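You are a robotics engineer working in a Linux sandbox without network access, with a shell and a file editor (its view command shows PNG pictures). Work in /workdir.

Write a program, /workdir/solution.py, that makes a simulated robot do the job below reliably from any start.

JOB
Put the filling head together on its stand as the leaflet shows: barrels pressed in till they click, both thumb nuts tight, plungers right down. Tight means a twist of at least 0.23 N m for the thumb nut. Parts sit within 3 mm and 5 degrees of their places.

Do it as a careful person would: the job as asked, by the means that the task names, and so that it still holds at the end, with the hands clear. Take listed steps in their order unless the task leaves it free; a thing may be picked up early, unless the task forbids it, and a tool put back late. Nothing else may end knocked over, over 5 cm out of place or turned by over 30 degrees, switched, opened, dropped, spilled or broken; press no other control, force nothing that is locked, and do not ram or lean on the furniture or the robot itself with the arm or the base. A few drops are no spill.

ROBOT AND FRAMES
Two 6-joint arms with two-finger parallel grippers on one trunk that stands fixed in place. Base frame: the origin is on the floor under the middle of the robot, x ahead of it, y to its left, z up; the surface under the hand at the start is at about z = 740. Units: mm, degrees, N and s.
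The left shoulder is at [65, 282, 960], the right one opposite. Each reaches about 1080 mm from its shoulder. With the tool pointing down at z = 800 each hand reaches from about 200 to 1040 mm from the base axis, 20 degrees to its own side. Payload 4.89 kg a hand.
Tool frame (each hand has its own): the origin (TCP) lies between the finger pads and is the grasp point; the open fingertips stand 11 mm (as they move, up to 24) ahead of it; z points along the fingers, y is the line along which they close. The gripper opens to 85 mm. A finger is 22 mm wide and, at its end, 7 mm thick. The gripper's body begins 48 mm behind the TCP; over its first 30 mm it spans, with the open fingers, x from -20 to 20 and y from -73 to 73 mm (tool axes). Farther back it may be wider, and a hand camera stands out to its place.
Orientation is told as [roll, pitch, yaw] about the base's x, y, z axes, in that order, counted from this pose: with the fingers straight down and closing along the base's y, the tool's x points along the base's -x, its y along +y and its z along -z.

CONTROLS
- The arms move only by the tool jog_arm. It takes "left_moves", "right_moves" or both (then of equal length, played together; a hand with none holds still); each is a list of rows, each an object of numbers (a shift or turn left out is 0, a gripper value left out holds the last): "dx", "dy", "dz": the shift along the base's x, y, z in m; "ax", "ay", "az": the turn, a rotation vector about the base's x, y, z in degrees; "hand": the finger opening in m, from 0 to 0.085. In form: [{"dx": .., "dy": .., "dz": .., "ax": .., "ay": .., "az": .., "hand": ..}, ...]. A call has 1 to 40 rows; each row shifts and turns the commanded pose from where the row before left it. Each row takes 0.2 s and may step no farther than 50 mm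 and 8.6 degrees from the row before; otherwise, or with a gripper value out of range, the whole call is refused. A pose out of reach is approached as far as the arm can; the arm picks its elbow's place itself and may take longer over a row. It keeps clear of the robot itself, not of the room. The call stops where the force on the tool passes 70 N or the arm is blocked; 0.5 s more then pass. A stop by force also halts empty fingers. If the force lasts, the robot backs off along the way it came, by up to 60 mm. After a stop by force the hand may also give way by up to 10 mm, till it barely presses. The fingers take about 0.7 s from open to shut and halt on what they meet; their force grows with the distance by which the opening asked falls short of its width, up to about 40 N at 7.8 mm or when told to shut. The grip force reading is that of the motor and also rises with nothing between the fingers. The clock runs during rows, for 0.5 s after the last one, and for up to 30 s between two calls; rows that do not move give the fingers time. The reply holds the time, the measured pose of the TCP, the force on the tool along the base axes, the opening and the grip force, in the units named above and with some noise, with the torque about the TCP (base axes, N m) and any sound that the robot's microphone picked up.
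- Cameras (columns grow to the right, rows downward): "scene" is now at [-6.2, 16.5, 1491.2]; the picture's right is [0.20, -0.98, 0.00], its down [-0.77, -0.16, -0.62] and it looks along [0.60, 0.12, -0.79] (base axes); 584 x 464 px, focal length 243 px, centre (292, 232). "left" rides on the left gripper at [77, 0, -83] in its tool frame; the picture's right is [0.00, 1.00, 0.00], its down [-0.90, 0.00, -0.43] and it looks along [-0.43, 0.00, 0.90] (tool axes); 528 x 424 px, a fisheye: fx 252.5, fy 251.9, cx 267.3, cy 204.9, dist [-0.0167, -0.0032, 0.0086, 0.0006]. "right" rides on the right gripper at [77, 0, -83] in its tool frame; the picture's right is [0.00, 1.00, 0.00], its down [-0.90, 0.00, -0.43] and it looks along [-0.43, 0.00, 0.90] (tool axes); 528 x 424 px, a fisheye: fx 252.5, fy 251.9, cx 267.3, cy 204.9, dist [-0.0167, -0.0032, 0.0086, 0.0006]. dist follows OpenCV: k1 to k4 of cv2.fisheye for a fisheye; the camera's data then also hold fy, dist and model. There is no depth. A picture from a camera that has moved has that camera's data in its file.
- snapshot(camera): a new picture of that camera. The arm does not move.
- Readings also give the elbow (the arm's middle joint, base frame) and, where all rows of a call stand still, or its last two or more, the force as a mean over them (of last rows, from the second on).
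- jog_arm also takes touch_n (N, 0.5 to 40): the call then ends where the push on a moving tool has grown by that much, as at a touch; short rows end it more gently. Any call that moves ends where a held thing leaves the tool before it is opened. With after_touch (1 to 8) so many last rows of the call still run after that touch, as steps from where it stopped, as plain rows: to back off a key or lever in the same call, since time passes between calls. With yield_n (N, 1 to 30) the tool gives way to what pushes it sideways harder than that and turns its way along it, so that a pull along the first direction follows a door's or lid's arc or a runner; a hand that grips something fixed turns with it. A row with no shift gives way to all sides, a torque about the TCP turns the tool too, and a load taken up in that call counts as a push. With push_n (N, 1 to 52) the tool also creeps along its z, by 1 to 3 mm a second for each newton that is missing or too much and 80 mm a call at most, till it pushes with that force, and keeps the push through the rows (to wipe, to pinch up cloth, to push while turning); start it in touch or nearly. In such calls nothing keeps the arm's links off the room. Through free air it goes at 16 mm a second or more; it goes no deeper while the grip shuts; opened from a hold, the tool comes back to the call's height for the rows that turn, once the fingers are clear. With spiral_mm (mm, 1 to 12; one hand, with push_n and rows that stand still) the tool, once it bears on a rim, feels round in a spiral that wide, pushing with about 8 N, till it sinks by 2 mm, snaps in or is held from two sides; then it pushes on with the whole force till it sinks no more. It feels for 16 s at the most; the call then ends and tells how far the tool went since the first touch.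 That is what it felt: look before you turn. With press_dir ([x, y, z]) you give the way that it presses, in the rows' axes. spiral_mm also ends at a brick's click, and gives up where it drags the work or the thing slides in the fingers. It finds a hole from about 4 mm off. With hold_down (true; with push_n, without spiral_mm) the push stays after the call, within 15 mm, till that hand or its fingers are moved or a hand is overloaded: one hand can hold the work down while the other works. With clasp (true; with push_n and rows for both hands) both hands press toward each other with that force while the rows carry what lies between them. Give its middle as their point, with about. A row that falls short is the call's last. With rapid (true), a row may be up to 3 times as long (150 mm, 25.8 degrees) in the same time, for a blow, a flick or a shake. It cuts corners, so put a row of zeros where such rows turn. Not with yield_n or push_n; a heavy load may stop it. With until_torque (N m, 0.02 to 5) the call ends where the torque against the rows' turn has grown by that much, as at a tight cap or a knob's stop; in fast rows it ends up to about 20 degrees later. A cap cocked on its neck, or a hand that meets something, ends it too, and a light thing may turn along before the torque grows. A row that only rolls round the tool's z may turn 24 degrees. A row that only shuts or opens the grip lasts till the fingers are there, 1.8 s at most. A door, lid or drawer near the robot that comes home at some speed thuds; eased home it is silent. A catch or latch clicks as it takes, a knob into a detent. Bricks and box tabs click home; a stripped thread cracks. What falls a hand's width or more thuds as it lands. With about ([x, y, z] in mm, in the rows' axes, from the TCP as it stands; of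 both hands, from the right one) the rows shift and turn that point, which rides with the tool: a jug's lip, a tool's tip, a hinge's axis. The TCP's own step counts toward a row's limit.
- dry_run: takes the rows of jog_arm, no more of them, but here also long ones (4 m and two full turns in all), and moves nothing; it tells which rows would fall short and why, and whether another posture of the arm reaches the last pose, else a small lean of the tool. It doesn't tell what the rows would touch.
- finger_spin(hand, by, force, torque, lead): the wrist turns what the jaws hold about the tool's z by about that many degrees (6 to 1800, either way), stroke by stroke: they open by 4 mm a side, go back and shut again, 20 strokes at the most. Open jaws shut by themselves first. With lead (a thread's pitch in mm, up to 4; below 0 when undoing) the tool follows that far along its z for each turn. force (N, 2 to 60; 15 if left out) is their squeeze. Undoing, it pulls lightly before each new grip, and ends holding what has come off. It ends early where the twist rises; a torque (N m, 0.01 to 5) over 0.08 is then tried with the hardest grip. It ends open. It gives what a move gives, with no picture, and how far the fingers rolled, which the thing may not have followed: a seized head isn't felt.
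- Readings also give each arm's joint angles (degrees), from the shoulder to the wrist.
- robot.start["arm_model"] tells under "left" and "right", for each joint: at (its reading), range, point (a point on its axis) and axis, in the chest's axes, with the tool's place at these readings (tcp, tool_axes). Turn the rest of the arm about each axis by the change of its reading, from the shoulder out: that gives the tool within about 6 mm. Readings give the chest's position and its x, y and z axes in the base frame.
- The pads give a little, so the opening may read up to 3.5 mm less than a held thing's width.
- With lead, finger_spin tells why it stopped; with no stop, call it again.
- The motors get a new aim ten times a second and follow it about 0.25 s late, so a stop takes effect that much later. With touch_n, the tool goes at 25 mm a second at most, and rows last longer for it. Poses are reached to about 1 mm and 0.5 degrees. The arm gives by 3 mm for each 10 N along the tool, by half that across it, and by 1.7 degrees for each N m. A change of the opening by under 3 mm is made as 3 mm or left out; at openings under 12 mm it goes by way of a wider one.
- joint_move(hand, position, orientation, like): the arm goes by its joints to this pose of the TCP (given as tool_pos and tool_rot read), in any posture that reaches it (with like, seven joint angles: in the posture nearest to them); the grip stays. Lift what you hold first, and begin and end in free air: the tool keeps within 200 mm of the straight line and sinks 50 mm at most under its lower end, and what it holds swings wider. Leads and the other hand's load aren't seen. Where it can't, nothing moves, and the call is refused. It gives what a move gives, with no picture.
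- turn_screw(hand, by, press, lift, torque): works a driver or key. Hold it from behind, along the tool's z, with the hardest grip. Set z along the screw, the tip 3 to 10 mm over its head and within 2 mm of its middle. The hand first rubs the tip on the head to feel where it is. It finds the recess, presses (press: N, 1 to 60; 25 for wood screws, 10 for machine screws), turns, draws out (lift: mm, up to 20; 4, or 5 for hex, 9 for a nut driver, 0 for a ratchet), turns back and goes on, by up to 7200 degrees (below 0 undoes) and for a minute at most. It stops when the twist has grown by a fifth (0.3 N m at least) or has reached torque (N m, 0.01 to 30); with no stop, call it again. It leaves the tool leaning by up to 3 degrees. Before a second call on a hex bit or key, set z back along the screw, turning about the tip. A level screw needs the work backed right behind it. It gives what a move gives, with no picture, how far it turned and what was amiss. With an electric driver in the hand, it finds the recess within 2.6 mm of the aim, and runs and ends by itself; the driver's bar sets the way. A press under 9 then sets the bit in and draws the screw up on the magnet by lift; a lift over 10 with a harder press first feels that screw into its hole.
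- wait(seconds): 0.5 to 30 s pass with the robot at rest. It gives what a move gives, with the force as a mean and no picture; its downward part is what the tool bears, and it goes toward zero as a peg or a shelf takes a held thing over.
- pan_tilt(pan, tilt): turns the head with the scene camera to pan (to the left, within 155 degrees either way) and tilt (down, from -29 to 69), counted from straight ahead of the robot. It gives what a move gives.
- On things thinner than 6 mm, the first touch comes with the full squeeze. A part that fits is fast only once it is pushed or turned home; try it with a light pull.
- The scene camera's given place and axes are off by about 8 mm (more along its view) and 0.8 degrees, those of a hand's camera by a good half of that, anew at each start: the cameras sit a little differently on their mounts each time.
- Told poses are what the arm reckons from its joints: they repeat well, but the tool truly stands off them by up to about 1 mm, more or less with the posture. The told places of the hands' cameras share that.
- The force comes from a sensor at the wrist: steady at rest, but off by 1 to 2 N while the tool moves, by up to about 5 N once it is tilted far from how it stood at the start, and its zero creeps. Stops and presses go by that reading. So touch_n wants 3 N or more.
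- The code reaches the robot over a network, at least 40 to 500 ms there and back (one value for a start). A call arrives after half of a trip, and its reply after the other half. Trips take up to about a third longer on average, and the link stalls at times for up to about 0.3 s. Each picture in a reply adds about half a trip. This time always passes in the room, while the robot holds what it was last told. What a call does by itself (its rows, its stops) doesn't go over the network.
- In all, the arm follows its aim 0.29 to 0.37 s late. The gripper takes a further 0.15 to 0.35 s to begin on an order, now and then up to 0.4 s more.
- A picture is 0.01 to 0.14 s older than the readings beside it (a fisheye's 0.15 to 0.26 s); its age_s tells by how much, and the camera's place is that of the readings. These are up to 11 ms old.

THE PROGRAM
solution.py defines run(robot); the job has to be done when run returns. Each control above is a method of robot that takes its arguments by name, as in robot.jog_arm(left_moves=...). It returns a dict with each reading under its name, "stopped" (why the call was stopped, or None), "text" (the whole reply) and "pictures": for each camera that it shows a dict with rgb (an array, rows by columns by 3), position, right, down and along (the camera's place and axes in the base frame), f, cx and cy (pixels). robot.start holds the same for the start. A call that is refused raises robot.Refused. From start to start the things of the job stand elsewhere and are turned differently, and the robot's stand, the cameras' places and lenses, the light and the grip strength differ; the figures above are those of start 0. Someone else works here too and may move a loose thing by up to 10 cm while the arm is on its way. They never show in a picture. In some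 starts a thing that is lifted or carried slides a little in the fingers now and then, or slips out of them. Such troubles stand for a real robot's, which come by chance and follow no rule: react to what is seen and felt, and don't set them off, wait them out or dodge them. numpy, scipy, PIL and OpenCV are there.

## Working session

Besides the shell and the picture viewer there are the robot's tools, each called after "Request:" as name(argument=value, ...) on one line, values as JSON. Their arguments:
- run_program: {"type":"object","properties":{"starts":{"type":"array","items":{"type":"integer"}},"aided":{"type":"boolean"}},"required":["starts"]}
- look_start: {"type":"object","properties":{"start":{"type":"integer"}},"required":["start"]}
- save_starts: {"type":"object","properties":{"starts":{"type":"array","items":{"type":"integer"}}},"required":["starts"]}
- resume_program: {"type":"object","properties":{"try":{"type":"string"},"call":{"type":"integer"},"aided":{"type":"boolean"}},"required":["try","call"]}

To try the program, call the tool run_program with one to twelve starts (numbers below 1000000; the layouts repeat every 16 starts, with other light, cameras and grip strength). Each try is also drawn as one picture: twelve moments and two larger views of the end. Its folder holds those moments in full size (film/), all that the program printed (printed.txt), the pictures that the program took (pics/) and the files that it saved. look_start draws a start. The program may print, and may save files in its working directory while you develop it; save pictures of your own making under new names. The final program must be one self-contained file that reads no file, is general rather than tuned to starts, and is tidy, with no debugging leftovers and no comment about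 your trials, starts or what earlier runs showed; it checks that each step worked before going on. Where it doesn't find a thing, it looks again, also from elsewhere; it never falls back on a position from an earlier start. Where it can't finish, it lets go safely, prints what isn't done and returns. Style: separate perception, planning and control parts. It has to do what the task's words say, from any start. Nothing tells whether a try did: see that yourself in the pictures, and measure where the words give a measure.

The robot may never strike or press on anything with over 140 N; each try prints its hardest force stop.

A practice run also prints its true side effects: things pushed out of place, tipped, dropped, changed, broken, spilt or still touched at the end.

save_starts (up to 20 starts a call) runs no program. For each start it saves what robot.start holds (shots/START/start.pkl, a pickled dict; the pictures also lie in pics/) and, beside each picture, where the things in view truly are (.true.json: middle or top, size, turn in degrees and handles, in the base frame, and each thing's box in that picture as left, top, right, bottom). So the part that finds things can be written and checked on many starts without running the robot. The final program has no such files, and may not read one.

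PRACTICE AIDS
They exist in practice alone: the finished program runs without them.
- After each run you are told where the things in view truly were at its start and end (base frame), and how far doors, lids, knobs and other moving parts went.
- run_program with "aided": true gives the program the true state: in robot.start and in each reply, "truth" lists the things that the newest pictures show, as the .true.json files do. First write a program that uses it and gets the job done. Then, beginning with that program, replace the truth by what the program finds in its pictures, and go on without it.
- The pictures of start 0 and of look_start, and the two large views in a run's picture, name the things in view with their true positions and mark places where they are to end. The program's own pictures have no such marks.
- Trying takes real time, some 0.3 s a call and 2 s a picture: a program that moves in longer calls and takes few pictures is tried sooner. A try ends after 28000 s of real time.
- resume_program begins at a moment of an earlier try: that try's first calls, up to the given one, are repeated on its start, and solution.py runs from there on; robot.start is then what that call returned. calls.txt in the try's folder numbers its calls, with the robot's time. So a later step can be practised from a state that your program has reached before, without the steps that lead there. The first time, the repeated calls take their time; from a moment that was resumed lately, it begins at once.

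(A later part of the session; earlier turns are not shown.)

```bash
cd /workdir && cat src/a_math.py src/b_models.py
```

```text
"""Puts the filling head together on its stand: nozzles, barrels, guide plate, thumb nuts, plungers.

The file runs from geometry and models through perception and planning to control and the job itself.
Lengths are in mm and angles in degrees, in the robot's base frame unless a name says otherwise.
"""
import heapq
from collections import namedtuple
from copy import copy
from functools import cached_property, lru_cache
from itertools import product

import cv2
import numpy as np
from scipy.ndimage import gaussian_filter, map_coordinates
from scipy.spatial.transform import Rotation

# ======================================================================================================
# Geometry
# ======================================================================================================

X, Y, Z = np.eye(3)
TOOL_DOWN = np.diag([-1.0, 1.0, -1.0])


def norm(v):
    return np.sqrt(np.sum(np.square(v), axis=-1))


def unit(v):
    v = np.asarray(v, float)
    return v / (norm(v)[..., None] + 1e-12)


def cross(a, b):
    return np.array([a[1] * b[2] - a[2] * b[1], a[2] * b[0] - a[0] * b[2], a[0] * b[1] - a[1] * b[0]])


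def turn(rotation_vector):
    return cv2.Rodrigues(np.radians(np.asarray(rotation_vector, float)))[0]


def rotvec(matrix):
    return Rotation.from_matrix(matrix).as_rotvec(degrees=True)


def heading(deg):
    return np.array([np.cos(np.radians(deg)), np.sin(np.radians(deg)), 0.0])


def bearing(v):
    return float(np.degrees(np.arctan2(v[1], v[0])))


def angle(a, b):
    return float(np.degrees(np.arctan2(norm(cross(a, b)), np.dot(a, b))))


def angle_about(a, b, axis):
    return float(np.degrees(np.arctan2(cross(a, b) @ axis, a @ b - (a @ axis) * (b @ axis))))


def wrap(deg):
    return (deg + 180.0) % 360.0 - 180.0


def swing(a, b):
    """The shortest rotation that takes direction a to direction b."""
    axis = cross(a, b)
    return turn((unit(axis) if norm(axis) > 1e-9 else axes_along(a)[:, 0]) * angle(a, b))


def axes_from(z, y):
    """Right-handed axes (as columns) with this z and, as nearly as can be, this y."""
    z = unit(z)
    x = unit(cross(y, z))
    return np.column_stack([x, cross(z, x), z])


def axes_along(z):
    return axes_from(z, Y if abs(unit(z)[1]) < 0.8 else X)


def spread(half, spacing):
    """Evenly spaced values that fill the span from -half to half, about so far apart."""
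    count = max(1, int(round(2 * half / spacing)))
    return ((np.arange(count) + 0.5) / count * 2 - 1) * half


def grid(*values):
    return np.stack(np.meshgrid(*values, indexing="ij"), axis=-1).reshape(-1, len(values))


def directions(middle, reach, spacing):
    """Directions, about so many degrees apart, within that angle of the middle one."""
    depth = 1 - np.cos(np.radians(reach))
    count = int(2 * np.pi * depth / np.radians(spacing) ** 2)
    z, phase = 1 - depth * (np.arange(count) + 0.5) / count, np.arange(count) * np.pi * (3 - np.sqrt(5))
    return np.column_stack([np.sqrt(1 - z * z) * np.cos(phase), np.sqrt(1 - z * z) * np.sin(phase), z]) @ axes_along(middle).T


class Pose:
    """A rigid placement: position p, and axes as the columns of R."""

    def __init__(self, p=(0, 0, 0), R=None):
        self.p = np.array(p, float)
        self.R = np.eye(3) if R is None else np.array(R, float)

    def __mul__(self, other):
        return Pose(self.p + self.R @ other.p, self.R @ other.R)

    def inverse(self):
        return Pose(-self.R.T @ self.p, self.R.T)

    def to_world(self, points):
        return np.asarray(points, float) @ self.R.T + self.p

    def to_local(self, points):
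        return (np.asarray(points, float) - self.p) @ self.R

    def shifted(self, shift):
        return Pose(self.p + shift, self.R)

    def nudged(self, step):
        """Moved by step[:3] and turned by step[3:], both in its own axes."""
        return self * Pose(step[:3], turn(step[3:6]))

    @property
    def axis(self):
        return self.R[:, 2]


class Solid:
    """A convex body about its middle; half holds its half sizes along its own axes."""

    def __init__(self, pose, half):
        self.pose, self.half = pose, np.array(half, float)

    def moved(self, pose):
        return type(self)(pose * self.pose, self.half)

    def grown(self, margin):
        return type(self)(self.pose, self.half + margin)

    @cached_property
    def corners(self):
        return self.pose.to_world(grid(*[(-1, 1)] * 3) * self.half)

    def distance(self, points):
        """From each point to the surface; below zero inside."""
        excess = self._excess(self.pose.to_local(points))
        return norm(np.maximum(excess, 0)) + np.minimum(excess.max(axis=-1), 0)

    def entry(self, eye, rays):
        """How many lengths of each ray lie between the eye and the body; infinite where it misses."""
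        near, far = self._span(self.pose.to_local(eye), rays @ self.pose.R + 1e-12)
        return np.where((near < far) & (far > 0), near, np.inf)

    def edges(self, eye, spacing):
        """Points on its edges and outline as seen from the eye, and the edges' directions there."""
        points, tangents = self._edges(self.pose.to_local(eye), spacing)
        return self.pose.to_world(points), tangents @ self.pose.R.T


class Box(Solid):
    def _excess(self, points):
        return np.abs(points) - self.half

    def _span(self, eye, rays):
        a, b = (-self.half - eye) / rays, (self.half - eye) / rays
        return np.minimum(a, b).max(axis=-1), np.maximum(a, b).min(axis=-1)

    def _edges(self, eye, spacing):
        lines = [grid(*[spread(h, spacing) if k == along else (-h, h) for k, h in enumerate(self.half)])
                 for along in range(3)]
        return np.vstack(lines), np.repeat(np.eye(3), [len(line) for line in lines], axis=0)

    def skin(self, spacing):
        points = grid(*[np.linspace(-h, h, int(np.ceil(2 * h / spacing)) + 1) for h in self.half])
        return self.pose.to_world(points[self._excess(points).max(axis=1) > -1e-6])


class Cylinder(Solid):
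    def _excess(self, points):
        return np.stack([norm(points[..., :2]) - self.half[0], np.abs(points[..., 2]) - self.half[2]], axis=-1)

    def _span(self, eye, rays):
        radius, _, length = self.half
        (x, y, z), (dx, dy, dz) = np.moveaxis(eye, -1, 0), np.moveaxis(rays, -1, 0)
        a, b = dx * dx + dy * dy, dx * x + dy * y
        root = np.sqrt(np.maximum(b * b - a * (x * x + y * y - radius ** 2), 0))
        low, high = (-length - z) / dz, (length - z) / dz
        return (np.maximum((-b - root) / a, np.minimum(low, high)),
                np.minimum((-b + root) / a, np.maximum(low, high)))

    def _ring(self, spacing):
        phase = np.radians(spread(180, min(45, np.degrees(spacing / self.half[0]))))
        return np.column_stack([np.cos(phase), np.sin(phase), 0 * phase])

    def _edges(self, eye, spacing):
        radius, _, length = self.half
        ring, heights = self._ring(spacing), np.outer(spread(length, spacing), Z)
        aside = np.degrees(np.arccos(min(1.0, radius / (norm(eye[:2]) + 1e-9))))
        rims = [radius * ring + end * length * Z for end in (-1, 1)]
        flanks = [heights + radius * heading(bearing(eye) + side * aside) for side in (-1, 1)]
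        return np.vstack(rims + flanks), np.vstack([np.cross(Z, ring)] * 2 + [np.tile(Z, (2 * len(heights), 1))])

    def skin(self, spacing):
        radius, _, length = self.half
        heights = np.linspace(-length, length, int(np.ceil(2 * length / spacing)) + 1)
        wall = [radius * self._ring(spacing) + z * Z for z in heights]
        caps = [r * self._ring(spacing * radius / r) + z * Z
                for r in np.arange(radius - spacing, 1, -spacing) for z in (-length, length)]
        return self.pose.to_world(np.vstack(wall + caps))


def block(x, y, half_x, half_y, bottom, top):
    return Box(Pose([x, y, (bottom + top) / 2]), [half_x, half_y, (top - bottom) / 2])


def post(x, y, radius, bottom, top):
    return Cylinder(Pose([x, y, (bottom + top) / 2]), [radius, radius, (top - bottom) / 2])


def placed(solids, pose):
    return [solid.moved(pose) for solid in solids]


def unhidden(points, eye, solids):
    """Which points the eye sees past the solids; one that lies on a solid's surface counts as seen."""
    rays = points - eye
    limit = 1 - 0.6 / norm(rays)
    seen = np.ones(len(points), bool)
    for solid in solids:
        seen &= solid.grown(-0.05).entry(eye, rays) > limit
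    return seen


def robust_step(residuals, values, prior, spreads, scale):
    """Improves the values of a nearly linear least-squares problem that has outliers and a Gaussian prior."""
    errors = residuals(values)
    slopes = np.column_stack([(residuals(values + 0.01 * e) - errors) / 0.01 for e in np.eye(len(values))])
    stiffness, step = (scale / np.asarray(spreads, float)) ** 2, np.zeros(len(values))
    for width in scale * np.array([4, 3, 2, 1.5, 1, 1, 1, 1]):
        weighted = slopes / (1 + ((errors + slopes @ step) / width) ** 2)[:, None]
        step = np.linalg.solve(weighted.T @ slopes + np.diag(stiffness),
                               -weighted.T @ errors - stiffness * (values - prior))
    return values + step


# ======================================================================================================
# Models: the station, the parts and the gripper
# ======================================================================================================

TABLE_HEIGHT = 740.0

# The station's frame stands on the table under the middle hole of the shelf, with x to the rear.
HOLE_YS = (0, -42, 42)
STUD_YS = (-94, 94)
SHELF_TOP, POST_TOP, STUD_TOP = 72, 140, 164
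PLATE_REST = Pose([-120, 0, 20])
PEGS = [np.array([10, 215 + y, 4]) for y in (-44, 0, 44)]
PLUNGER_SLOTS = [np.array([10, -215 + y, 6]) for y in (-44, 0, 44)]

Fixture = namedtuple("Fixture", "solids holes")
STAND = Fixture(
    [block(0, 0, 45, 112, 0, 10), block(0, 0, 20, 84, 62, SHELF_TOP)]
    + [block(0, y, 12, 10, 10, POST_TOP) for y in STUD_YS] + [post(0, y, 4, POST_TOP, STUD_TOP) for y in STUD_YS],
    [post(0, y, 6.7, SHELF_TOP, SHELF_TOP) for y in HOLE_YS])
NOZZLE_RACK = Fixture([block(-80, 215, 18, 78, 0, 3), block(-80, 215, 16, 62, 3, 46)],
                      [post(-80, 215 + y, 6.5, 46, 46) for y in (-44, 0, 44)])
PEG_PLATE = Fixture([block(10, 215, 18, 78, 0, 4)] + [post(x, y, 7.6, z, 18) for x, y, z in PEGS], [])
PLUNGER_RACK = Fixture([block(10, -215, 18, 78, 0, 3), block(10, -215, 16, 62, 3, 26)],
                       [post(x, y, 8.6, 26, 26) for x, y, _ in PLUNGER_SLOTS])
LANDMARKS = [STAND, NOZZLE_RACK, PEG_PLATE, PLUNGER_RACK]
FIXED_SOLIDS = ([solid for fixture in LANDMARKS for solid in fixture.solids]
                + [block(0, 0, 25, 64, 10, 16), block(-120, 0, 22, 95, 0, 3)]
                + [block(-120, y, 18, 5, 3, 16) for y in (-66, 66)])

LEAFLET_HALF_WIDTH, LEAFLET_HALF_DEPTH, LEAFLET_HEIGHT = 210, 96.5, 265


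def leaflet_solids():
    """The two leaves of a tent card that stands about its frame's origin and faces along -x."""
    lean = np.degrees(np.arctan2(LEAFLET_HALF_DEPTH, LEAFLET_HEIGHT))
    half = [1, LEAFLET_HALF_WIDTH, np.hypot(LEAFLET_HALF_DEPTH, LEAFLET_HEIGHT) / 2]
    return [Box(Pose([side * (LEAFLET_HALF_DEPTH / 2 - 1), 0, LEAFLET_HEIGHT / 2], turn(-side * lean * Y)), half)
            for side in (-1, 1)]


class Kind:
    """A kind of part. Its frame lies at its middle, with z up as it sits in the filling head.

    solids: the first is the body that is gripped; so many as painted tells have the kind's colour.
    tilts: those of its axis in which it rests on a table; layings: those in which it may be let go there.
    seats: its places in the station's frame; entry: how far over its seat it first meets a rim.
    """

    def __init__(self, name, solids, painted, tilts, layings, seats, entry, holes=()):
        self.name, self.solids, self.painted, self.holes = name, solids, solids[:painted], list(holes)
        self.tilts, self.layings = tilts, layings
        self.seats, self.entry = [np.array(seat, float) for seat in seats], entry
        self.body = solids[0]
        self.round, self.reversible = isinstance(self.body, Cylinder), len(solids) == 1
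        self.width, self.size = 2 * self.body.half[0], self.body.half.max()
        self.grain = self.body.half.prod() ** (1 / 3) / 6
        self.skin = np.vstack([solid.skin(5) for solid in solids])
        self.blob = np.average([solid.pose.p for solid in self.painted], axis=0,
                               weights=[solid.half[0] * solid.half[2] for solid in self.painted])

    def height(self, axes):
        """How far its middle stands above its lowest point."""
        return -(self.skin @ axes[2]).min()


NOZZLE = Kind("nozzle", [post(0, 0, 14, 11, 27), post(0, 0, 6, 1, 11), post(0, 0, 3.5, -3, 1), post(0, 0, 1.5, -27, -3)],
              painted=3, tilts=(89.5, 72, 180), layings=(89.5, 55), seats=[(0, y, 61) for y in HOLE_YS], entry=38)
BARREL = Kind("barrel", [post(0, 0, 11, -40, 40)],
              painted=1, tilts=(90, 0), layings=(90, 0), seats=[(0, y, 118) for y in HOLE_YS], entry=10)
PLATE = Kind("guide plate", [block(0, 0, 18, 108, -4, 4)],
             painted=1, tilts=(0,), layings=(0, 20, -20, 40, -40), seats=[(0, 0, POST_TOP + 4)], entry=24,
             holes=[post(0, y, 12, 4, 4) for y in HOLE_YS])
NUT = Kind("thumb nut", [post(0, 0, 14, -3, 8.5), post(0, 0, 8.5, -8.5, -3)],
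           painted=2, tilts=(0, 180, 90), layings=(0, 90), seats=[(0, y, POST_TOP + 16.5) for y in STUD_YS], entry=16,
           holes=[post(0, 0, 4, z, z) for z in (-8.5, 8.5)])
PLUNGER = Kind("plunger", [post(0, 0, 11, 43, 57), post(0, 0, 3, -47, 43), post(0, 0, 8, 4, 11), post(0, 0, 8, -57, -47)],
               painted=1, tilts=(88.3,), layings=(88.3, 60), seats=[(0, y, 135) for y in HOLE_YS], entry=80)
KINDS = [NOZZLE, BARREL, PLATE, NUT, PLUNGER]
RACKED = {BARREL: [peg + 40 * Z for peg in PEGS], PLATE: [PLATE_REST.p],
          PLUNGER: [slot + 57 * Z for slot in PLUNGER_SLOTS]}


class Part:
    """One part: where it is believed to be, and the number of the seat in which it is fitted."""

    def __init__(self, kind, pose):
        self.kind, self.pose, self.seat = kind, pose, None

    @property
    def solids(self):
        return placed(self.kind.solids, self.pose)


class Scene:
    """All that is known to stand on the table."""

    def __init__(self, station):
        self.station = station
        self.fixtures = placed(FIXED_SOLIDS, station)
        self.surroundings, self.clutter, self.parts = [], [], []
        self.bounds = np.array([[-400, -560], [380, 560]], float)

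    @property
    def table(self):
        return self.station.p[2]

    def seat(self, kind, index):
        return self.station * Pose(kind.seats[index])

    def open_seats(self, kind):
        """The seats of this kind that are empty, if the parts that go in before it are all fitted."""
        fitted = [(part.kind, part.seat) for part in self.parts]
        ready = all((earlier, index) in fitted for earlier in KINDS[:KINDS.index(kind)] for index in range(len(earlier.seats)))
        return [index for index in range(len(kind.seats)) if ready and (kind, index) not in fitted]

    def loose(self, kind):
        return [part for part in self.parts if part.kind is kind and part.seat is None]

    def part_solids(self, without=()):
        return [solid for part in self.parts if part not in without for solid in part.solids]

    def solids(self, without=()):
        return self.fixtures + self.surroundings + self.part_solids(without)

    def obstacles(self, without=()):
        """The solids to keep clear of, with a wide berth for what is no part of the job."""
        clutter = [box for box in self.clutter if all(box.distance(part.pose.p) > 0 for part in self.parts)]
        return self.fixtures + [solid.grown(8) for solid in self.surroundings] + clutter + self.part_solids(without)


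def bar(start, end, half_width, half_thickness):
    """A flat link between two points of the tool's y-z plane."""
    start, end = np.r_[0, start], np.r_[0, end]
    along = end - start
    return Box(Pose((start + end) / 2, axes_from(along, cross(along, X))),
               [half_width, half_thickness, norm(along) / 2 + 4])


WIDEST = 85.0
PAD_HALF_WIDTH, PAD_LENGTH = 11.0, 37.5


def fingertip(opening):
    """How far the fingertips stand ahead of the TCP."""
    return np.sqrt(57.5 ** 2 - (min(opening, WIDEST) / 2 - 5.7) ** 2) - 33


@lru_cache(maxsize=None)
def finger_solids(opening):
    tip, gap = fingertip(opening), opening / 2
    elbow = np.interp(opening, [28, WIDEST], [59.5, 62]), np.interp(opening, [0, 28, WIDEST], [-63, -71, -87])
    solids = []
    for side in (-1, 1):
        inner, outer = (side * (gap + 7.5), tip - 44.5), (side * (gap + 25.5), tip - 51)
        solids += [block(0, side * (gap + 3.75), PAD_HALF_WIDTH, 3.75, tip - PAD_LENGTH, tip),
                   block(0, side * (gap + 10.5), 8, 3, tip - 42, tip - 6),
                   bar(inner, outer, 13.5, 6.5),
                   bar(outer, (side * elbow[0], elbow[1]), 13.5, 6.5),
                   bar(inner, (side * 13.2, -77.5), 19.5, 6.5)]
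    return solids


PALM_SOLIDS = [block(0, 0, 20, 20, -80, -50), block(0, 0, 25, 36, -100, -64), post(0, 0, 38, -145, -92)]
MOUNTED_SOLIDS = [block(-43, 0, 12, 15, -120, -80), block(55, 0, 25, 16, -128, -102),
                  Box(Pose([85, 0, -99], turn(-25.5 * Y)), [23, 23, 21])]
```

```bash
cd /workdir && cat src/c_camera.py src/d_station.py
```

```text
# ======================================================================================================
# Perception: cameras and colours
# ======================================================================================================

TABLE_COLOUR = np.array([0.235, 0.330, 0.435])


class Camera:
    """The fisheye camera on one hand: its lens, its place on the tool and its colour balance."""

    def __init__(self, picture, tool):
        self.size = picture["rgb"].shape[1::-1]
        self.focal = np.array([picture["f"], picture["fy"]])
        self.centre = np.array([picture["cx"], picture["cy"]])
        self.distortion = np.r_[np.asarray(picture["dist"])[::-1], 1]
        told = Pose(picture["position"], axes_from(picture["along"], picture["down"]))
        self.mount = tool.inverse() * told
        self.arm_error = np.zeros(3)
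        self.gains = np.ones(3)
        offsets = (grid(*map(np.arange, self.size)) - self.centre) / self.focal
        angles = np.linspace(0, 1.5, 300)
        off_axis = np.interp(norm(offsets), angles * np.polyval(self.distortion, angles ** 2), angles)[:, None]
        rays = np.hstack([unit(offsets) * np.sin(off_axis), np.cos(off_axis)])
        self.rays = rays.reshape(*self.size, 3).transpose(1, 0, 2)
        self.field = self.rays[..., 2] > np.cos(np.radians(58))

    def pixels(self, points):
        """Where points, given in the camera's axes, appear."""
        radius = norm(points[..., :2]) + 1e-9
        off_axis = np.arctan2(radius, points[..., 2])
        bent = off_axis * np.polyval(self.distortion, np.minimum(off_axis, 1.5) ** 2)
        return points[..., :2] * (bent / radius)[..., None] * self.focal + self.centre

    def depth_map(self, solids):
        """For each pixel the distance to the nearest of the solids, which are given in the camera's axes."""
        depth = np.full(self.field.shape, np.inf)
        for solid in solids:
            outline = self.pixels(solid.edges(np.zeros(3), max(solid.half.max() / 4, 3))[0])
            low = np.clip(outline.min(axis=0) - 12, 0, self.size).astype(int)
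            high = np.clip(outline.max(axis=0) + 12, 0, self.size).astype(int)
            window = slice(low[1], high[1]), slice(low[0], high[0])
            depth[window] = np.minimum(depth[window], solid.entry(np.zeros(3), self.rays[window]))
        return depth


def ramp(value, low, high):
    return np.clip((value - low) / (high - low), 0, 1)


def sample(image, pixels, how=cv2.INTER_LINEAR):
    """The image's values at the pixels; zero outside it."""
    flat = pixels.reshape(-1, 2).astype(np.float32)
    padded = np.resize(flat, (len(flat) // 1024 + 1, 1024, 2))
    values = cv2.remap(np.asarray(image, np.float32), padded, None, how).reshape(-1, *image.shape[2:])
    return values[:len(flat)].reshape(pixels.shape[:-1] + image.shape[2:])


class View:
    """One picture, with the tool's pose, the fingers' opening and the other arm's solids when it was taken."""

    def __init__(self, camera, picture, tool, opening, other_arm=()):
        self.camera, self.tool, self.opening, self.other_arm = camera, tool, opening, other_arm
        self.rgb = np.asarray(picture["rgb"], np.float32)
        self._balance()
        self.rgb = cv2.GaussianBlur(self.rgb, (0, 0), 0.7)

    @property
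    def pose(self):
        return self.tool.shifted(self.camera.arm_error) * self.camera.mount

    def project(self, points):
        return self.camera.pixels(self.pose.to_local(points))

    def _balance(self):
        """Takes the camera's colour cast out by the table's blue, where enough of that is in view."""
        rays = self.camera.rays[::4, ::4] @ self.pose.R.T
        colours = cv2.blur(self.rgb, (3, 3))[::4, ::4][rays[..., 2] < -0.4]
        red, green, blue = colours.T
        colours = colours[(blue > 1.3 * red) & (blue > 1.1 * green) & (blue > 60) & (blue < 245)]
        if len(colours) > 1000:
            self.camera.gains = TABLE_COLOUR / np.median(colours / colours.sum(axis=1, keepdims=True), axis=0)
        self.rgb = self.rgb * self.camera.gains.astype(np.float32)

    def depth_map(self, solids):
        return self.camera.depth_map(placed(solids, self.pose.inverse()))

    def hand_solids(self, margin):
        return [solid.grown(margin) for solid in finger_solids(round(self.opening)) + PALM_SOLIDS[:2]]

    def clear_of_hand(self, margin):
        """Mask of the pixels that show the room, and not the gripper or the lens's rim."""
        solids = placed(self.hand_solids(margin), self.camera.mount.inverse())
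        return self.camera.field & np.isinf(self.camera.depth_map(solids))

    @cached_property
    def hand_depth(self):
        """The distance to the robot's own body for each pixel, and zero outside the lens's field."""
        depth = self.camera.depth_map(placed(self.hand_solids(0.5), self.camera.mount.inverse()))
        return np.where(self.camera.field, np.minimum(depth, self.depth_map(self.other_arm)), 0).astype(np.float32)

    def sees(self, points, slack=0):
        return sample(self.hand_depth, self.project(points), cv2.INTER_NEAREST) > norm(points - self.pose.p) - slack

    def colour(self, kind):
        """For each pixel, from 0 to 1, how much it looks like that kind of part; with None, like the table."""
        total = self.rgb.sum(axis=2)
        red, green, blue = np.moveaxis(self.rgb / (total[..., None] + 20), 2, 0)
        if kind is NOZZLE:
            return ramp(green - blue, -0.04, 0.02) * ramp(green - red, 0.09, 0.15)
        if kind is BARREL:
            amber = (ramp(red - blue, 0.005, 0.035) * ramp(green - blue, 0.20, 0.15) * ramp(red - green, 0.16, 0.12)
                     * ramp(red - green, -0.015, 0.005))
            return cv2.morphologyEx(amber, cv2.MORPH_CLOSE, np.ones((5, 5)))
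        if kind is NUT:
            brass = ramp(green - blue, 0.05, 0.11) * ramp(red - green, -0.12, -0.07) * ramp(red - green, 0.22, 0.17)
            glare, shade = ramp(total, 560, 620), ramp(blue - green, 0.06, 0.03) * ramp(total, 300, 240)
            return np.maximum(brass, 0.6 * np.maximum(glare, shade))
        if kind is PLUNGER:
            return ramp(red - green, 0.07, 0.14) * ramp(green - blue, 0.09, 0.05)
        if kind is PLATE:
            return ramp(green - red, 0.05, 0.03) * ramp(red - blue, 0.02, 0.0) * ramp(total, 480, 330)
        return ramp(blue - red, 0.06, 0.11) * ramp(blue - green, 0.0, 0.03) * ramp(green - red, 0.03, 0.05)


class EdgeMatch:
    """Points on a model's edges, and where those edges are found in one view."""

    STEP = 0.25

    def __init__(self, view, points, tangents, usable):
        """The points are where the edges are expected; usable masks the pixels that may be searched."""
        self.view = view
        pixels = view.project(points)
        along = view.project(points + 0.5 * tangents) - pixels
        self.index = np.flatnonzero((sample(usable, pixels) > 0.99) & (norm(along) > 0.08))
        self.pixels = pixels[self.index]
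        self.normals = unit(along[self.index]) @ [[0, 1], [-1, 0]]

    def keep(self, mask):
        self.index, self.pixels, self.normals = self.index[mask], self.pixels[mask], self.normals[mask]

    def _contrast(self, reach):
        offsets = np.arange(-reach - 0.5, reach + 0.6, self.STEP)
        line = sample(self.view.rgb, self.pixels[:, None] + offsets[:, None] * self.normals[:, None], cv2.INTER_CUBIC)
        return offsets[2:-2], norm(line[:, 4:] - line[:, :-4])

    def slide(self, reach):
        """Shifts all points together to where they lie on the most edges."""
        offsets, contrast = self._contrast(1.5 * reach)
        shifts = grid(*[np.arange(-reach, reach + 0.1, 0.75)] * 2)
        columns = np.round((self.normals @ shifts.T - offsets[0]) / self.STEP).astype(int)
        support = np.take_along_axis(np.sqrt(np.minimum(contrast, 60)), columns, axis=1)
        self.pixels = self.pixels + shifts[support.sum(axis=0).argmax()]

    def snap(self, reach, least=10):
        """Moves each point across its edge onto the nearest strong step in the picture, or drops it."""
        offsets, contrast = self._contrast(reach)
        before, middle, after = contrast[:, :-2], contrast[:, 1:-1], contrast[:, 2:]
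        merit = middle * (middle > after) * (middle >= before) * np.exp(-0.5 * (offsets[1:-1] / reach) ** 2)
        best = np.arange(len(merit)), merit.argmax(axis=1)
        fine = (before[best] - after[best]) / (before[best] - 2 * middle[best] + after[best] - 1e-6) / 2
        self.pixels = self.pixels + (offsets[best[1] + 1] + self.STEP * fine)[:, None] * self.normals
        self.keep(merit[best] > least)

    def errors(self, points, pose):
        """In pixels across the edges, for these model points seen by the camera at this pose."""
        shown = self.view.camera.pixels(pose.to_local(points[self.index]))
        return np.sum((shown - self.pixels) * self.normals, axis=1)


def visible_edges(solids, eye, hiders, spacing):
    points, tangents = map(np.vstack, zip(*[solid.edges(eye, spacing) for solid in solids]))
    seen = unhidden(points, eye, hiders)
    return points[seen], tangents[seen]


def fit_edges(solids, pose, views, hiders, spreads, reaches, spacing, marks=(), pivot=None):
    """Refines the pose of a body (solids, and flat marks on them, in its own frame) on its edges.

    The spreads tell how far it may be off, in shifts along and turns about the axes of pivot.
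    Returns the pose and the share of the expected edges that are found in their places.
    """
    pivot = pivot or pose
    offset, values, share = pivot.inverse() * pose, np.zeros(6), 0.0

    def residuals(trial):
        to_body = (pivot.nudged(trial) * offset).inverse()
        return np.concatenate([match.errors(points, to_body * match.view.pose) for match, points in found])

    for reach in reaches:
        found, expected = [], 10
        for view in views:
            points, tangents = visible_edges(solids + list(marks), pose.to_local(view.pose.p), solids, spacing)
            shown = pose.to_world(points)
            seen = unhidden(shown, view.pose.p, hiders) & view.sees(shown)
            match = EdgeMatch(view, shown[seen], tangents[seen] @ pose.R.T, view.camera.field)
            if len(match.index) > 5:
                expected += len(match.index)
                match.snap(reach)
                found.append((match, points[seen]))
        if found:
            values = robust_step(residuals, values, 0, spreads, 0.4 + reach / 8)
            pose, share = pivot.nudged(values) * offset, np.exp(-(residuals(values) / 0.8) ** 2).sum() / expected
    return pose, share
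# ======================================================================================================
# Perception: the station
# ======================================================================================================

class TableMap:
    """A grid on the table, seen from above."""

    def __init__(self, frame, low, high, cell):
        self.frame, self.cell = frame, cell
        self.xs, self.ys = (np.arange(a, b, cell) for a, b in zip(low, high))
        self.shape = len(self.xs), len(self.ys)

    def points(self, height):
        return self.frame.to_world(grid(self.xs, self.ys, [height])).reshape(*self.shape, 3)

    def place(self, index):
        return self.frame.to_world([self.xs[index[0]], self.ys[index[1]], 0])


def find_station_roughly(views):
    """The station's frame to within a centimetre or so, and a score near 1 where the match is good."""
    cell = 5.0
    table = TableMap(Pose([0, 0, TABLE_HEIGHT]), (150, -750), (1150, 750), cell)
    tops = [solid for solid in FIXED_SOLIDS + [Box(PLATE_REST, [18, 108, 4])] if solid.half[:2].prod() > 900]
    heights = [0] + [solid.pose.p[2] + solid.half[2] for solid in tops]
    masks = [view.clear_of_hand(8) for view in views]
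    signs = [mask * (1 - 2 * view.colour(None)) for view, mask in zip(views, masks)]
    layers = []
    for height in heights:
        pixels = [view.project(table.points(height)) for view in views]
        layers.append(sum(map(sample, signs, pixels)) / np.maximum(1, sum(map(sample, masks, pixels))))
    patch = TableMap(Pose(), (-350, -350), (351, 351), cell).points(0)
    best = -np.inf, None
    for yaw in range(-45, 46, 3):
        local = patch @ turn(yaw * Z)
        gaps = np.array([solid.distance(local + solid.pose.p[2] * Z) for solid in tops])
        around = ((gaps.min(axis=0) > 8) & (gaps.min(axis=0) < 35)).astype(float)
        kernels = [-around / around.sum()] + list((gaps < 0) / np.sum(gaps < 0))
        score = sum(cv2.filter2D(layer, -1, kernel, borderType=cv2.BORDER_CONSTANT)
                    for layer, kernel in zip(layers, kernels))
        if score.max() > best[0]:
            best = score.max(), Pose(table.place(np.unravel_index(score.argmax(), score.shape)), turn(yaw * Z))
    return best[1], best[0]


def calibrate(views, rough):
    """Fits the station's frame and the cameras' mounts to the fixtures' edges.

    Returns the frame and, for the worse camera, the share of the expected edges that lie within a pixel.
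    """
    cameras = list(dict.fromkeys(view.camera for view in views))
    mounts = [camera.mount for camera in cameras]
    spreads = [30, 30, 1, 5] + [7, 7, 7, 0.5, 0.5, 0.5, 0.4, 0.4, 0.4] * len(cameras)
    values = np.zeros(len(spreads))

    def apply(trial):
        for camera, mount, own in zip(cameras, mounts, trial[4:].reshape(-1, 9)):
            camera.mount, camera.arm_error = mount.nudged(own), own[6:]
        return rough.nudged(np.r_[trial[:3], 0, 0, trial[3]])

    def residuals(trial):
        frame = apply(trial)
        return np.concatenate([match.errors(points, frame.inverse() * match.view.pose) for match, points, _ in found])

    for slide, reach in ((15, 2), (8, 2), (4, 2), (0, 2), (0, 1.5)):
        station, found = apply(values), []
        usable = {camera: next(view for view in views if view.camera is camera).clear_of_hand(2 + slide / 3)
                  for camera in cameras}
        for view, fixture in product(views, LANDMARKS):
            points, tangents = visible_edges(fixture.solids + fixture.holes, station.to_local(view.pose.p), FIXED_SOLIDS, 5)
            match = EdgeMatch(view, station.to_world(points), tangents @ station.R.T, usable[view.camera])
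            expected = len(match.index)
            if expected > 40:
                if slide:
                    match.slide(slide)
                match.snap(reach)
                found.append((match, points, expected))
        if not found:
            return rough, 0.0
        values = robust_step(residuals, values, 0, spreads, 0.4 + slide / 12)
    station, tally = apply(values), {camera: np.array([0, 1]) for camera in cameras}
    for match, points, expected in found:
        tally[match.view.camera] += np.sum(np.abs(match.errors(points, station.inverse() * match.view.pose)) < 1), expected
    return station, min(hits / expected for hits, expected in tally.values())


class Evidence:
    """What some views show of one kind's colour (None: the table's), where nothing known hides or explains it."""

    def __init__(self, kind, views, scene, without=(), margin=0):
        self.kind, self.hiders = kind, [solid.grown(margin) for solid in scene.solids(without)]
        twins = [solid.moved(part.pose).grown(1.5) for part in scene.parts
                 if part.kind is kind and part not in without for solid in kind.painted]
        self.layers = {view: self._layer(view, twins) for view in views}

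    def _layer(self, view, twins):
        depth = np.minimum(np.minimum(view.depth_map(self.hiders), view.hand_depth), 1e4)
        return np.dstack([2 * view.colour(self.kind) - 1, depth * np.isinf(view.depth_map(twins))]).astype(np.float32)

    def of(self, views):
        """The same, from these views alone."""
        part = copy(self)
        part.layers = {view: self.layers[view] for view in views}
        return part

    def votes(self, points):
        """For each point the sum of the views' votes, from -1 to 1 each, and how many views see it."""
        total, count = np.zeros((2,) + points.shape[:-1])
        for view, layer in self.layers.items():
            local = view.pose.to_local(points)
            vote, depth = np.moveaxis(sample(layer, view.camera.pixels(local), cv2.INTER_NEAREST), -1, 0)
            seen = depth > norm(local) - 3
            total += vote * seen
            count += seen
        return total, count


def table_bounds(table, bare):
    """The rectangle (low and high corner, in the station's frame) in which the table's top shows."""
    xs, ys = table.xs[bare.sum(axis=1) * table.cell > 150], table.ys[bare.sum(axis=0) * table.cell > 150]
    return np.array([[xs.min(), ys.min()], [xs.max(), ys.max()]])


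def find_leaflets(scene, views, table, covered):
    """Tent cards, from their footprints among the covered cells, each then fitted to its edges."""
    patch = TableMap(Pose(), (-260, -260), (261, 261), table.cell).points(0)
    footprint = block(0, 0, LEAFLET_HALF_DEPTH, LEAFLET_HALF_WIDTH, -99, 99)
    covered, solids = covered.astype(np.float32), []
    for _ in range(2):
        best = 0.9, None
        for yaw in range(-40, 41, 2):
            local = patch @ turn(yaw * Z)
            gap = footprint.distance(local)
            border = (np.abs(gap) < 20) & (local[..., 0] < 50)
            inner, outer = border & (gap < 0), border & (gap > 0)
            kernel = 0.5 * inner / inner.sum() + 0.5 * (gap < 0) / np.sum(gap < 0) - outer / outer.sum()
            score = cv2.filter2D(covered, -1, kernel, borderType=cv2.BORDER_CONSTANT)
            if score.max() > best[0]:
                place = table.place(np.unravel_index(score.argmax(), score.shape))
                best = score.max(), Pose(place, scene.station.R @ turn(yaw * Z))
        if best[1] is None:
            break
        covered[footprint.moved(best[1]).distance(table.points(0)) < 10] = 0
        pose, _ = fit_edges(leaflet_solids(), best[1], views, scene.fixtures, [5, 5, 0.01, 0.01, 0.01, 1.5], (5, 3), 12)
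        solids += placed(leaflet_solids(), pose)
    return solids


def find_surroundings(scene, views):
    """Enters the table's extent, the wall behind it and the leaflets into the scene."""
    table = TableMap(scene.station, (-500, -900), (500, 700), 4.0)
    total, count = Evidence(None, views, scene).votes(table.points(0))
    bare = total + count > 1.5
    scene.bounds = table_bounds(table, total > 0.7 * count + 0.1)
    on_table = (table.xs <= scene.bounds[1, 0])[:, None] & (table.ys <= scene.bounds[1, 1])
    wall = block(scene.bounds[1, 0] + 50, 0, 50, 1500, 0, 1500).moved(scene.station)
    scene.surroundings = [wall] + find_leaflets(scene, views, table, (1.0 - 2 * bare) * (count > 0) * on_table)


def find_clutter(scene, views):
    """Enters a box over each patch of the table that something unknown covers."""
    table = TableMap(scene.station, scene.bounds[0] + 25, scene.bounds[1] - 25, 4.0)
    points = table.points(0)
    total, count = Evidence(None, views, scene, margin=4).votes(points)
    covered = (total + count < 0.5) & (count > 1)
    for leaf in scene.surroundings[1:]:
        covered &= leaf.distance(points) > 110 * (leaf.pose.to_local(points)[..., 0] * leaf.pose.axis[0] > 0) + 12
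    covered = cv2.morphologyEx(covered.astype(np.uint8), cv2.MORPH_OPEN, np.ones((4, 4)))
    scene.clutter = []
    for column, row, columns, rows, _ in cv2.connectedComponentsWithStats(covered)[2][1:]:
        half = np.array([rows, columns]) * table.cell / 2
        box = block(table.xs[row] + half[0] - 2, table.ys[column] + half[1] - 2, *(half + 3), 0, 85)
        scene.clutter.append(box.moved(scene.station))


def stand_shift(view, scene, without=()):
    """By how much the stand, with the parts fitted to it, appears shifted in this view: the arm's error there."""
    fitted = [part for part in scene.parts if part.seat is not None]
    solids = STAND.solids + [solid for part in fitted for solid in placed(part.solids, scene.station.inverse())]
    pose, _ = fit_edges(solids, scene.station, [view], scene.part_solids(fitted + list(without)),
                        [0.25] * 3 + [1e-3] * 3, (2, 1.5), 4, STAND.holes)
    return pose.p - scene.station.p
```

```bash
cd /workdir && cat src/e_parts.py
```

```text
# ======================================================================================================
# Perception: the parts
# ======================================================================================================

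# How a pose may vary (shifts, then turns): on a level top, freely, in a seat, and between the fingers.
FLAT, FREE = np.array([1, 1, 1e-3, 1e-3, 1e-3, 2.5]), np.array([1, 1, 1, 2.5, 2.5, 2.5])
SEATED, PINCHED = np.array([0.5, 0.5, 1.5, 0.7, 0.7, 0.3]), np.array([1, 0.1, 1, 0.1, 2, 0.15])


class Fit(namedtuple("Fit", "pose match share")):
    """A part's pose, with how well its colour (match) and its edges (share) agree with the pictures."""

    @property
    def merit(self):
        return self.match + self.share

    @property
    def sound(self):
        return self.match > 0.5 and self.merit > 0.92

    @property
    def certain(self):
        return self.sound and self.merit > 1.25


def best_fit(fits):
    return max(fits, key=lambda fit: fit.merit, default=None)


class Sight:
    """The rays of some views that pass through a region, each with its vote for one kind of part."""

    def __init__(self, evidence, region, spacing):
        self.kind, self.views, self.hiders = evidence.kind, list(evidence.layers), evidence.hiders
        steps, bundles = spread(norm(region.half), spacing), [np.zeros((0, 8))]
        for view, layer in evidence.layers.items():
            eye = view.pose.p
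            rays = Pose(region.pose.p - eye, axes_along(region.pose.p - eye)).to_world(grid(steps, steps, [0]))
            rays = unit(rays[np.isfinite(region.entry(eye, rays))])
            seen = sample(layer, view.project(eye + rays))
            bundles.append(np.hstack([np.tile(eye, (len(rays), 1)), rays, seen])[seen[:, 1] > 0])
        bundles = np.vstack(bundles)
        self.eyes, self.rays, self.votes, self.depths = bundles[:, :3], bundles[:, 3:6], bundles[:, 6], bundles[:, 7]
        self.ray_area = spacing ** 2

    def covered(self, poses, margin=0):
        """For each pose of the part, the rays on which its colour would show."""
        places, axes = np.array([pose.p for pose in poses]), np.array([pose.R for pose in poses])
        eyes, rays = (self.eyes - places[:, None]) @ axes, self.rays @ axes
        return np.any([solid.grown(margin).entry(eyes, rays) < self.depths + 2 for solid in self.kind.painted], axis=0)

    def scores(self, poses):
        return np.concatenate([self.covered(poses[i:i + 8]) @ self.votes for i in range(0, len(poses), 8)])

    def match(self, pose):
        """From 0 to 1, how well the colour fills the part's outline and ends there; low where little is seen."""
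        inside, around, shown = self.covered([pose])[0], self.covered([pose], 6)[0], (self.votes + 1) / 2
        return shown @ inside / (inside.sum() + 0.7 * shown @ (around & ~inside) + 50 / self.ray_area)


def near(solids, points, reach):
    return [solid for solid in solids if np.min(solid.distance(points)) < reach]


def showing(views, point, count):
    """So many views that have the point in their picture: near ones, from sides that differ."""
    views, chosen = [view for view in views if view.sees(point, 20)], []
    while views and len(chosen) < count:
        def drawback(view):
            apart = min([angle(view.pose.p - point, other.pose.p - point) for other in chosen] + [20])
            return norm(point - view.pose.p) * (2 - apart / 20)
        chosen.append(min(views, key=drawback))
        views.remove(chosen[-1])
    return chosen


def body_middle(kind, pose):
    return Pose(pose.to_world(kind.blob))


def resting_guesses(kind, tilt, seed, reach, step):
    """Poses in which the part rests at this tilt on the table, with its colour's middle near the seed.

    Reach (along the part and across it) and step say how far from it and how densely.
    """
    guesses, span = [], 180 if kind.reversible else 360
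    for yaw in [0] if kind.round and tilt % 180 == 0 else np.arange(0, span, min(20, 400 / kind.size + 2)):
        axes = turn(yaw * Z) @ turn(tilt * Y) if kind.round else turn((yaw + 90) * Z)
        offset = axes @ kind.blob * [1, 1, 0] - kind.height(axes) * Z
        shifts = grid(spread(reach[0], step), spread(reach[1], step), [0]) @ turn(-yaw * Z)
        guesses += [Pose(seed - offset + shift, axes) for shift in shifts]
    return guesses


def climb(sight, pose, spreads, pivot=None):
    """Searches at random, ever closer, for the nearby pose that the colours back best."""
    random, pivot = np.random.default_rng(1), pivot or body_middle(sight.kind, pose)
    offset, middle = pivot.inverse() * pose, np.zeros(6)
    for _ in range(5):
        steps = middle + spreads * random.standard_normal((16 * np.sum(spreads > 0.05), 6))
        elite = steps[np.argsort(-sight.scores([pivot.nudged(step) * offset for step in steps]))[:len(steps) // 6]]
        middle, spreads = elite.mean(axis=0), 0.7 * elite.std(axis=0) + 0.3 * spreads
    return pivot.nudged(middle) * offset


def clearest_rod(views, poses):
    """Of these poses of a plunger, the one in which the flanks of its rod, collar and piston show best."""
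    heights = np.arange(-55, 42, 4)
    radii = np.max([solid.half[0] * (np.abs(heights - solid.pose.p[2]) < solid.half[2]) for solid in PLUNGER.solids], axis=0)
    axes = np.array([pose.axis for pose in poses])[:, None]
    middles, scores = np.array([pose.p for pose in poses])[:, None] + heights[:, None] * axes, 0
    for view in views:
        aside = unit(np.cross(axes, middles - view.pose.p))
        inner, outer = ([sample(view.rgb, view.project(middles + side * (radii[:, None] + step) * aside)) for side in (-1, 1)]
                        for step in (-1.5, 1.5))
        contrast = norm(np.subtract(inner, outer)).min(axis=0) * view.sees(middles)
        scores += np.sqrt(np.minimum(contrast, 40)).sum(axis=1)
    return poses[scores.argmax()]


def aim_rod(sight, pose, table):
    """A plunger's pose with its knob where it is, and its rod turned to where the pictures show it."""
    knob = pose.to_world(PLUNGER.blob)
    for spacing, reach in ((3, 180), (0.8, 4)):
        axes = [axis for axis in directions(pose.axis, reach, spacing) if knob[2] - 105 * axis[2] > table]
        pose = clearest_rod(sight.views, [Pose(knob - PLUNGER.blob[2] * axis, axes_along(axis)) for axis in axes] + [pose])
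    return pose


def refine(sight, pose, spreads, pivot=None):
    """The fit that the part's edges give, starting from this pose."""
    kind = sight.kind
    pose, share = fit_edges(kind.solids, pose, sight.views, near(sight.hiders, pose.p, 150), spreads, (3, 2, 1.5),
                            2.5 if kind.round else 5, kind.holes, pivot or body_middle(kind, pose))
    return Fit(pose, sight.match(pose), share)


def intrusion(kind, pose, solids, table):
    """How deep the part would lie in the table or in another solid; below zero, how far it keeps from them."""
    skin = pose.to_world(kind.skin)
    return max([table - skin[:, 2].min()] + [-solid.distance(skin).min() for solid in solids])


def close_sight(evidence, pose):
    kind = evidence.kind
    return Sight(evidence, kind.body.moved(pose).grown(20 if kind is NOZZLE else 12), kind.grain)


def fit_resting(sight, pose, spreads, table):
    """Refines the pose of a loose part, and doubts it the more, the deeper it would lie in other things."""
    if sight.kind is PLUNGER:
        pose, spreads = aim_rod(sight, pose, table), FREE
    fit = refine(sight, pose, 2 * spreads)
    doubt = 0.02 * (spreads is FREE) + 0.05 * max(0, intrusion(sight.kind, fit.pose, sight.hiders, table) - 0.7)
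    return fit._replace(share=fit.share - doubt)


def fit_on_table(evidence, seed):
    """The fits of a part that rests on the table and explains the colour over the seed."""
    kind = evidence.kind
    coarse = Sight(evidence, post(*seed[:2], 2 * kind.size, seed[2], seed[2] + 30), 2 * kind.grain)
    most = 0
    for tilt in kind.tilts:
        long = kind.size > 20 and not (kind.round and tilt == 0)
        guesses = resting_guesses(kind, tilt, seed, (kind.size if long else 9, 9), 3 * kind.grain)
        scores = coarse.scores(guesses) * coarse.ray_area
        if scores.max() < 0.6 * most + 30:
            continue
        pose, most = guesses[scores.argmax()], max(most, scores.max())
        sight = close_sight(evidence, pose)
        if not long:
            middle = np.mean([guesses[i].to_world(kind.blob) for i in np.argsort(-scores)[:len(scores) // 9]], axis=0)
            guesses = resting_guesses(kind, tilt, np.r_[middle[:2], seed[2]], (3.6, 3.6), 2.4)
            pose = guesses[sight.scores(guesses).argmax()]
        pose = climb(sight, pose, (3 if long else 2) * FLAT)
        yield fit_resting(sight, pose, FLAT, seed[2])
        if near(evidence.hiders, pose.to_world(kind.skin), 2.5):
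            yield fit_resting(sight, climb(sight, pose, 1.8 * FREE), FREE, seed[2])


def search_area(scene, around, cell):
    """The map of the table, or of its part round a point."""
    low, high = np.maximum(scene.bounds[0], [-500, -640]), np.minimum(scene.bounds[1], [500, 640])
    if around is not None:
        middle = np.clip(scene.station.to_local(around)[:2], low, high)
        low, high = np.maximum(low, middle - 220), np.minimum(high, middle + 220)
    return TableMap(scene.station, low, high, cell)


def table_seeds(evidence, table):
    """Points on the table, best first, over which the views agree on the colour."""
    total, count = evidence.votes(table.points(12 if evidence.kind.round else 6))
    backing = cv2.GaussianBlur(total / (count + 0.25), (0, 0), 1.5)
    for _ in range(12):
        index = np.unravel_index(backing.argmax(), backing.shape)
        if backing[index] > 0.2:
            cv2.circle(backing, (int(index[1]), int(index[0])), 7 if evidence.kind.round else 20, -1, -1)
            yield table.place(index)


class Hull:
    """The space over a map of the table in cells, each with how well the views agree on the colour there."""

    def __init__(self, evidence, table, shunned):
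        self.kind, self.cell, self.corner = evidence.kind, table.cell, Pose(table.place((0, 0)), table.frame.R)
        shape = table.shape + (int(220 / self.cell),)
        self.points = self.corner.to_world(grid(*map(np.arange, shape)) * self.cell)
        total, count = np.zeros((2, len(self.points)))
        for view in evidence.layers:
            hopeful = np.flatnonzero(total > 0.5 * count - 2.9)
            votes, seen = evidence.of([view]).votes(self.points[hopeful])
            total[hopeful] += votes
            count[hopeful] += seen
        self.backing = (total / (count + 1)).reshape(shape)
        self.promise = gaussian_filter(self.backing, 4 / self.cell).ravel() * (count > 1.5)
        self.drop(shunned, 12)

    def drop(self, solids, margin):
        """Takes no more seeds from within or near these solids."""
        for solid in solids:
            cells = np.flatnonzero(self.promise > 0)
            self.promise[cells[solid.distance(self.points[cells]) < margin]] = 0

    def seeds(self):
        for _ in range(8):
            if self.promise.max() > 0.15:
                seed = self.points[self.promise.argmax()]
                self.drop([Box(Pose(seed), [0, 0, 0])], 12 + self.kind.size / 3)
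                yield seed

    def guesses(self, seed):
        """Poses of the part, turned any way, that pass through the seed and fill the hull best."""
        kind = self.kind
        core = np.vstack([solid.pose.to_world(grid(*[spread(half, 10) for half in solid.half])) for solid in kind.painted])
        axes = Rotation.random(12000 if kind is PLATE else 600, random_state=3).as_matrix()
        steps = np.outer(spread(kind.size - 10, 10), np.eye(3)[kind.body.half.argmax()]) if kind.size > 20 else [0 * Z]
        places, scores = [seed - axes @ (kind.blob + step) for step in steps], []
        for place in places:
            cells = self.corner.to_local(place[:, None] + core @ axes.transpose(0, 2, 1)) / self.cell
            scores.append(map_coordinates(self.backing, np.moveaxis(cells, 2, 0), order=0, cval=-1).sum(axis=1))
        best = np.unravel_index(np.argsort(-np.ravel(scores))[:100 if kind.size > 20 else 300], np.shape(scores))
        return [Pose(places[step][turned], axes[turned]) for step, turned in zip(*best)]


def fit_anyhow(evidence, guesses, table):
    """The fits of a part that may lean or lie on other things, from guesses of its pose."""
    kind = evidence.kind
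    coarse = Sight(evidence, kind.body.moved(guesses[0]).grown(30), 2 * kind.grain)
    starts = []
    for index in np.argsort(-coarse.scores(guesses)):
        if len(starts) < 3 and all(abs(guesses[index].axis @ start.axis) < 0.85 for start in starts):
            starts.append(guesses[index])
    for start in starts + ([] if kind.reversible or kind is PLUNGER else [turned_over(kind, starts[0])]):
        turns = [3, 12, 3] if kind is PLATE else [5, 5, 0] if kind is BARREL else [14, 14, 0]
        pose = climb(coarse, start, np.r_[4, 4, 4, turns])
        sight = close_sight(evidence, pose)
        yield fit_resting(sight, climb(sight, pose, np.r_[1.5, 1.5, 1.5, np.divide(turns, 2)]), FREE, table)


def turned_over(kind, pose):
    return pose * Pose(2 * kind.blob, turn(180 * X))


def overlap(kind, pose, other):
    return np.mean(kind.body.moved(other).distance(pose.to_world(kind.body.grown(-3).skin(4))) < 0) > 0.1


def fit_upright(evidence, pose, rise):
    """The fit of a part that stands in a rack or a seat: at this pose, or so much higher at the most."""
    body = evidence.kind.body.moved(pose.shifted(rise / 2 * Z))
    sight = Sight(evidence, type(body)(body.pose, body.half + [14, 14, 14 + rise / 2]), evidence.kind.grain)
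    guesses = [pose] + [pose.shifted(height * Z) for height in np.arange(2, rise + 0.1, 2)]
    return best_fit(refine(sight, guesses[index], SEATED) for index in {0, sight.scores(guesses).argmax()})


def find_parts(kind, scene, views, wanted, around=None):
    """Up to so many parts of the kind that the scene doesn't hold yet, the most certain first."""
    evidence, fits = Evidence(kind, views, scene), []

    def chosen():
        distinct = []
        for fit in sorted(fits, key=lambda fit: -fit.merit):
            if fit.sound and not any(overlap(kind, fit.pose, other.pose) for other in distinct):
                distinct.append(fit)
        return distinct[:wanted]

    def unexplained(point):
        certain = [fit for fit in chosen() if fit.certain]
        return len(certain) < wanted and all(kind.body.moved(fit.pose).distance(point) > 6 for fit in certain)

    places = [(scene.station * Pose(place), 0) for place in RACKED.get(kind, [])]
    for pose, rise in places + [(scene.seat(kind, index), kind.entry) for index in scene.open_seats(kind)]:
        if all(norm(part.pose.p - pose.p) > 10 for part in scene.parts if part.kind is kind):
            fit = fit_upright(evidence.of(showing(views, pose.p, 6)), pose, rise)
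            fits += [fit] * int(fit.share > 0.35)
    for seed in table_seeds(evidence, search_area(scene, around, 3.0)):
        if unexplained(seed + 10 * Z) and kind is not PLATE:
            fits += fit_on_table(evidence.of(showing(views, seed, 6)), seed)
    if sum(fit.certain for fit in chosen()) < wanted:
        hull = Hull(evidence, search_area(scene, around, 5.0), scene.surroundings)
        hull.drop([kind.body.moved(fit.pose) for fit in chosen() if fit.certain], 8)
        for seed in hull.seeds():
            if unexplained(seed):
                fits += fit_anyhow(evidence.of(showing(views, seed, 6)), hull.guesses(seed), scene.table)
    return [Part(kind, fit.pose) for fit in chosen()]


def fit_again(part, view, scene):
    """The fit of a resting part in a new, close view, near where it was."""
    sight = close_sight(Evidence(part.kind, [view], scene, [part]), part.pose)
    kept, slid = (refine(sight, pose, FLAT) for pose in (part.pose, climb(sight, part.pose, 2 * FLAT)))
    return slid if slid.merit > kept.merit + 0.03 else kept


def fit_held(part, tool, views, scene):
    """The fit of a part that may have slid between the fingers of the tool."""
    sight = close_sight(Evidence(part.kind, views, scene, [part]), part.pose)
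    pivot = tool.nudged([0, 0, 12, 0, 0, 0])
    poses = [climb(sight, part.pose, 4 * PINCHED, pivot)]
    if part.kind is PLUNGER:
        slides = grid(np.arange(-4, 5, 2), [0], np.arange(-8, 13, 2), [0], np.arange(-20, 21), [0])
        offset = pivot.inverse() * part.pose
        poses.append(clearest_rod(views, [pivot.nudged(slide) * offset for slide in slides]))
    kept = refine(sight, part.pose, PINCHED / (4 - 1.5 * len(views)), pivot)
    slid = best_fit(refine(sight, pose, 2 * PINCHED, pivot) for pose in poses)
    return slid if slid.merit > kept.merit + 0.05 else kept
```

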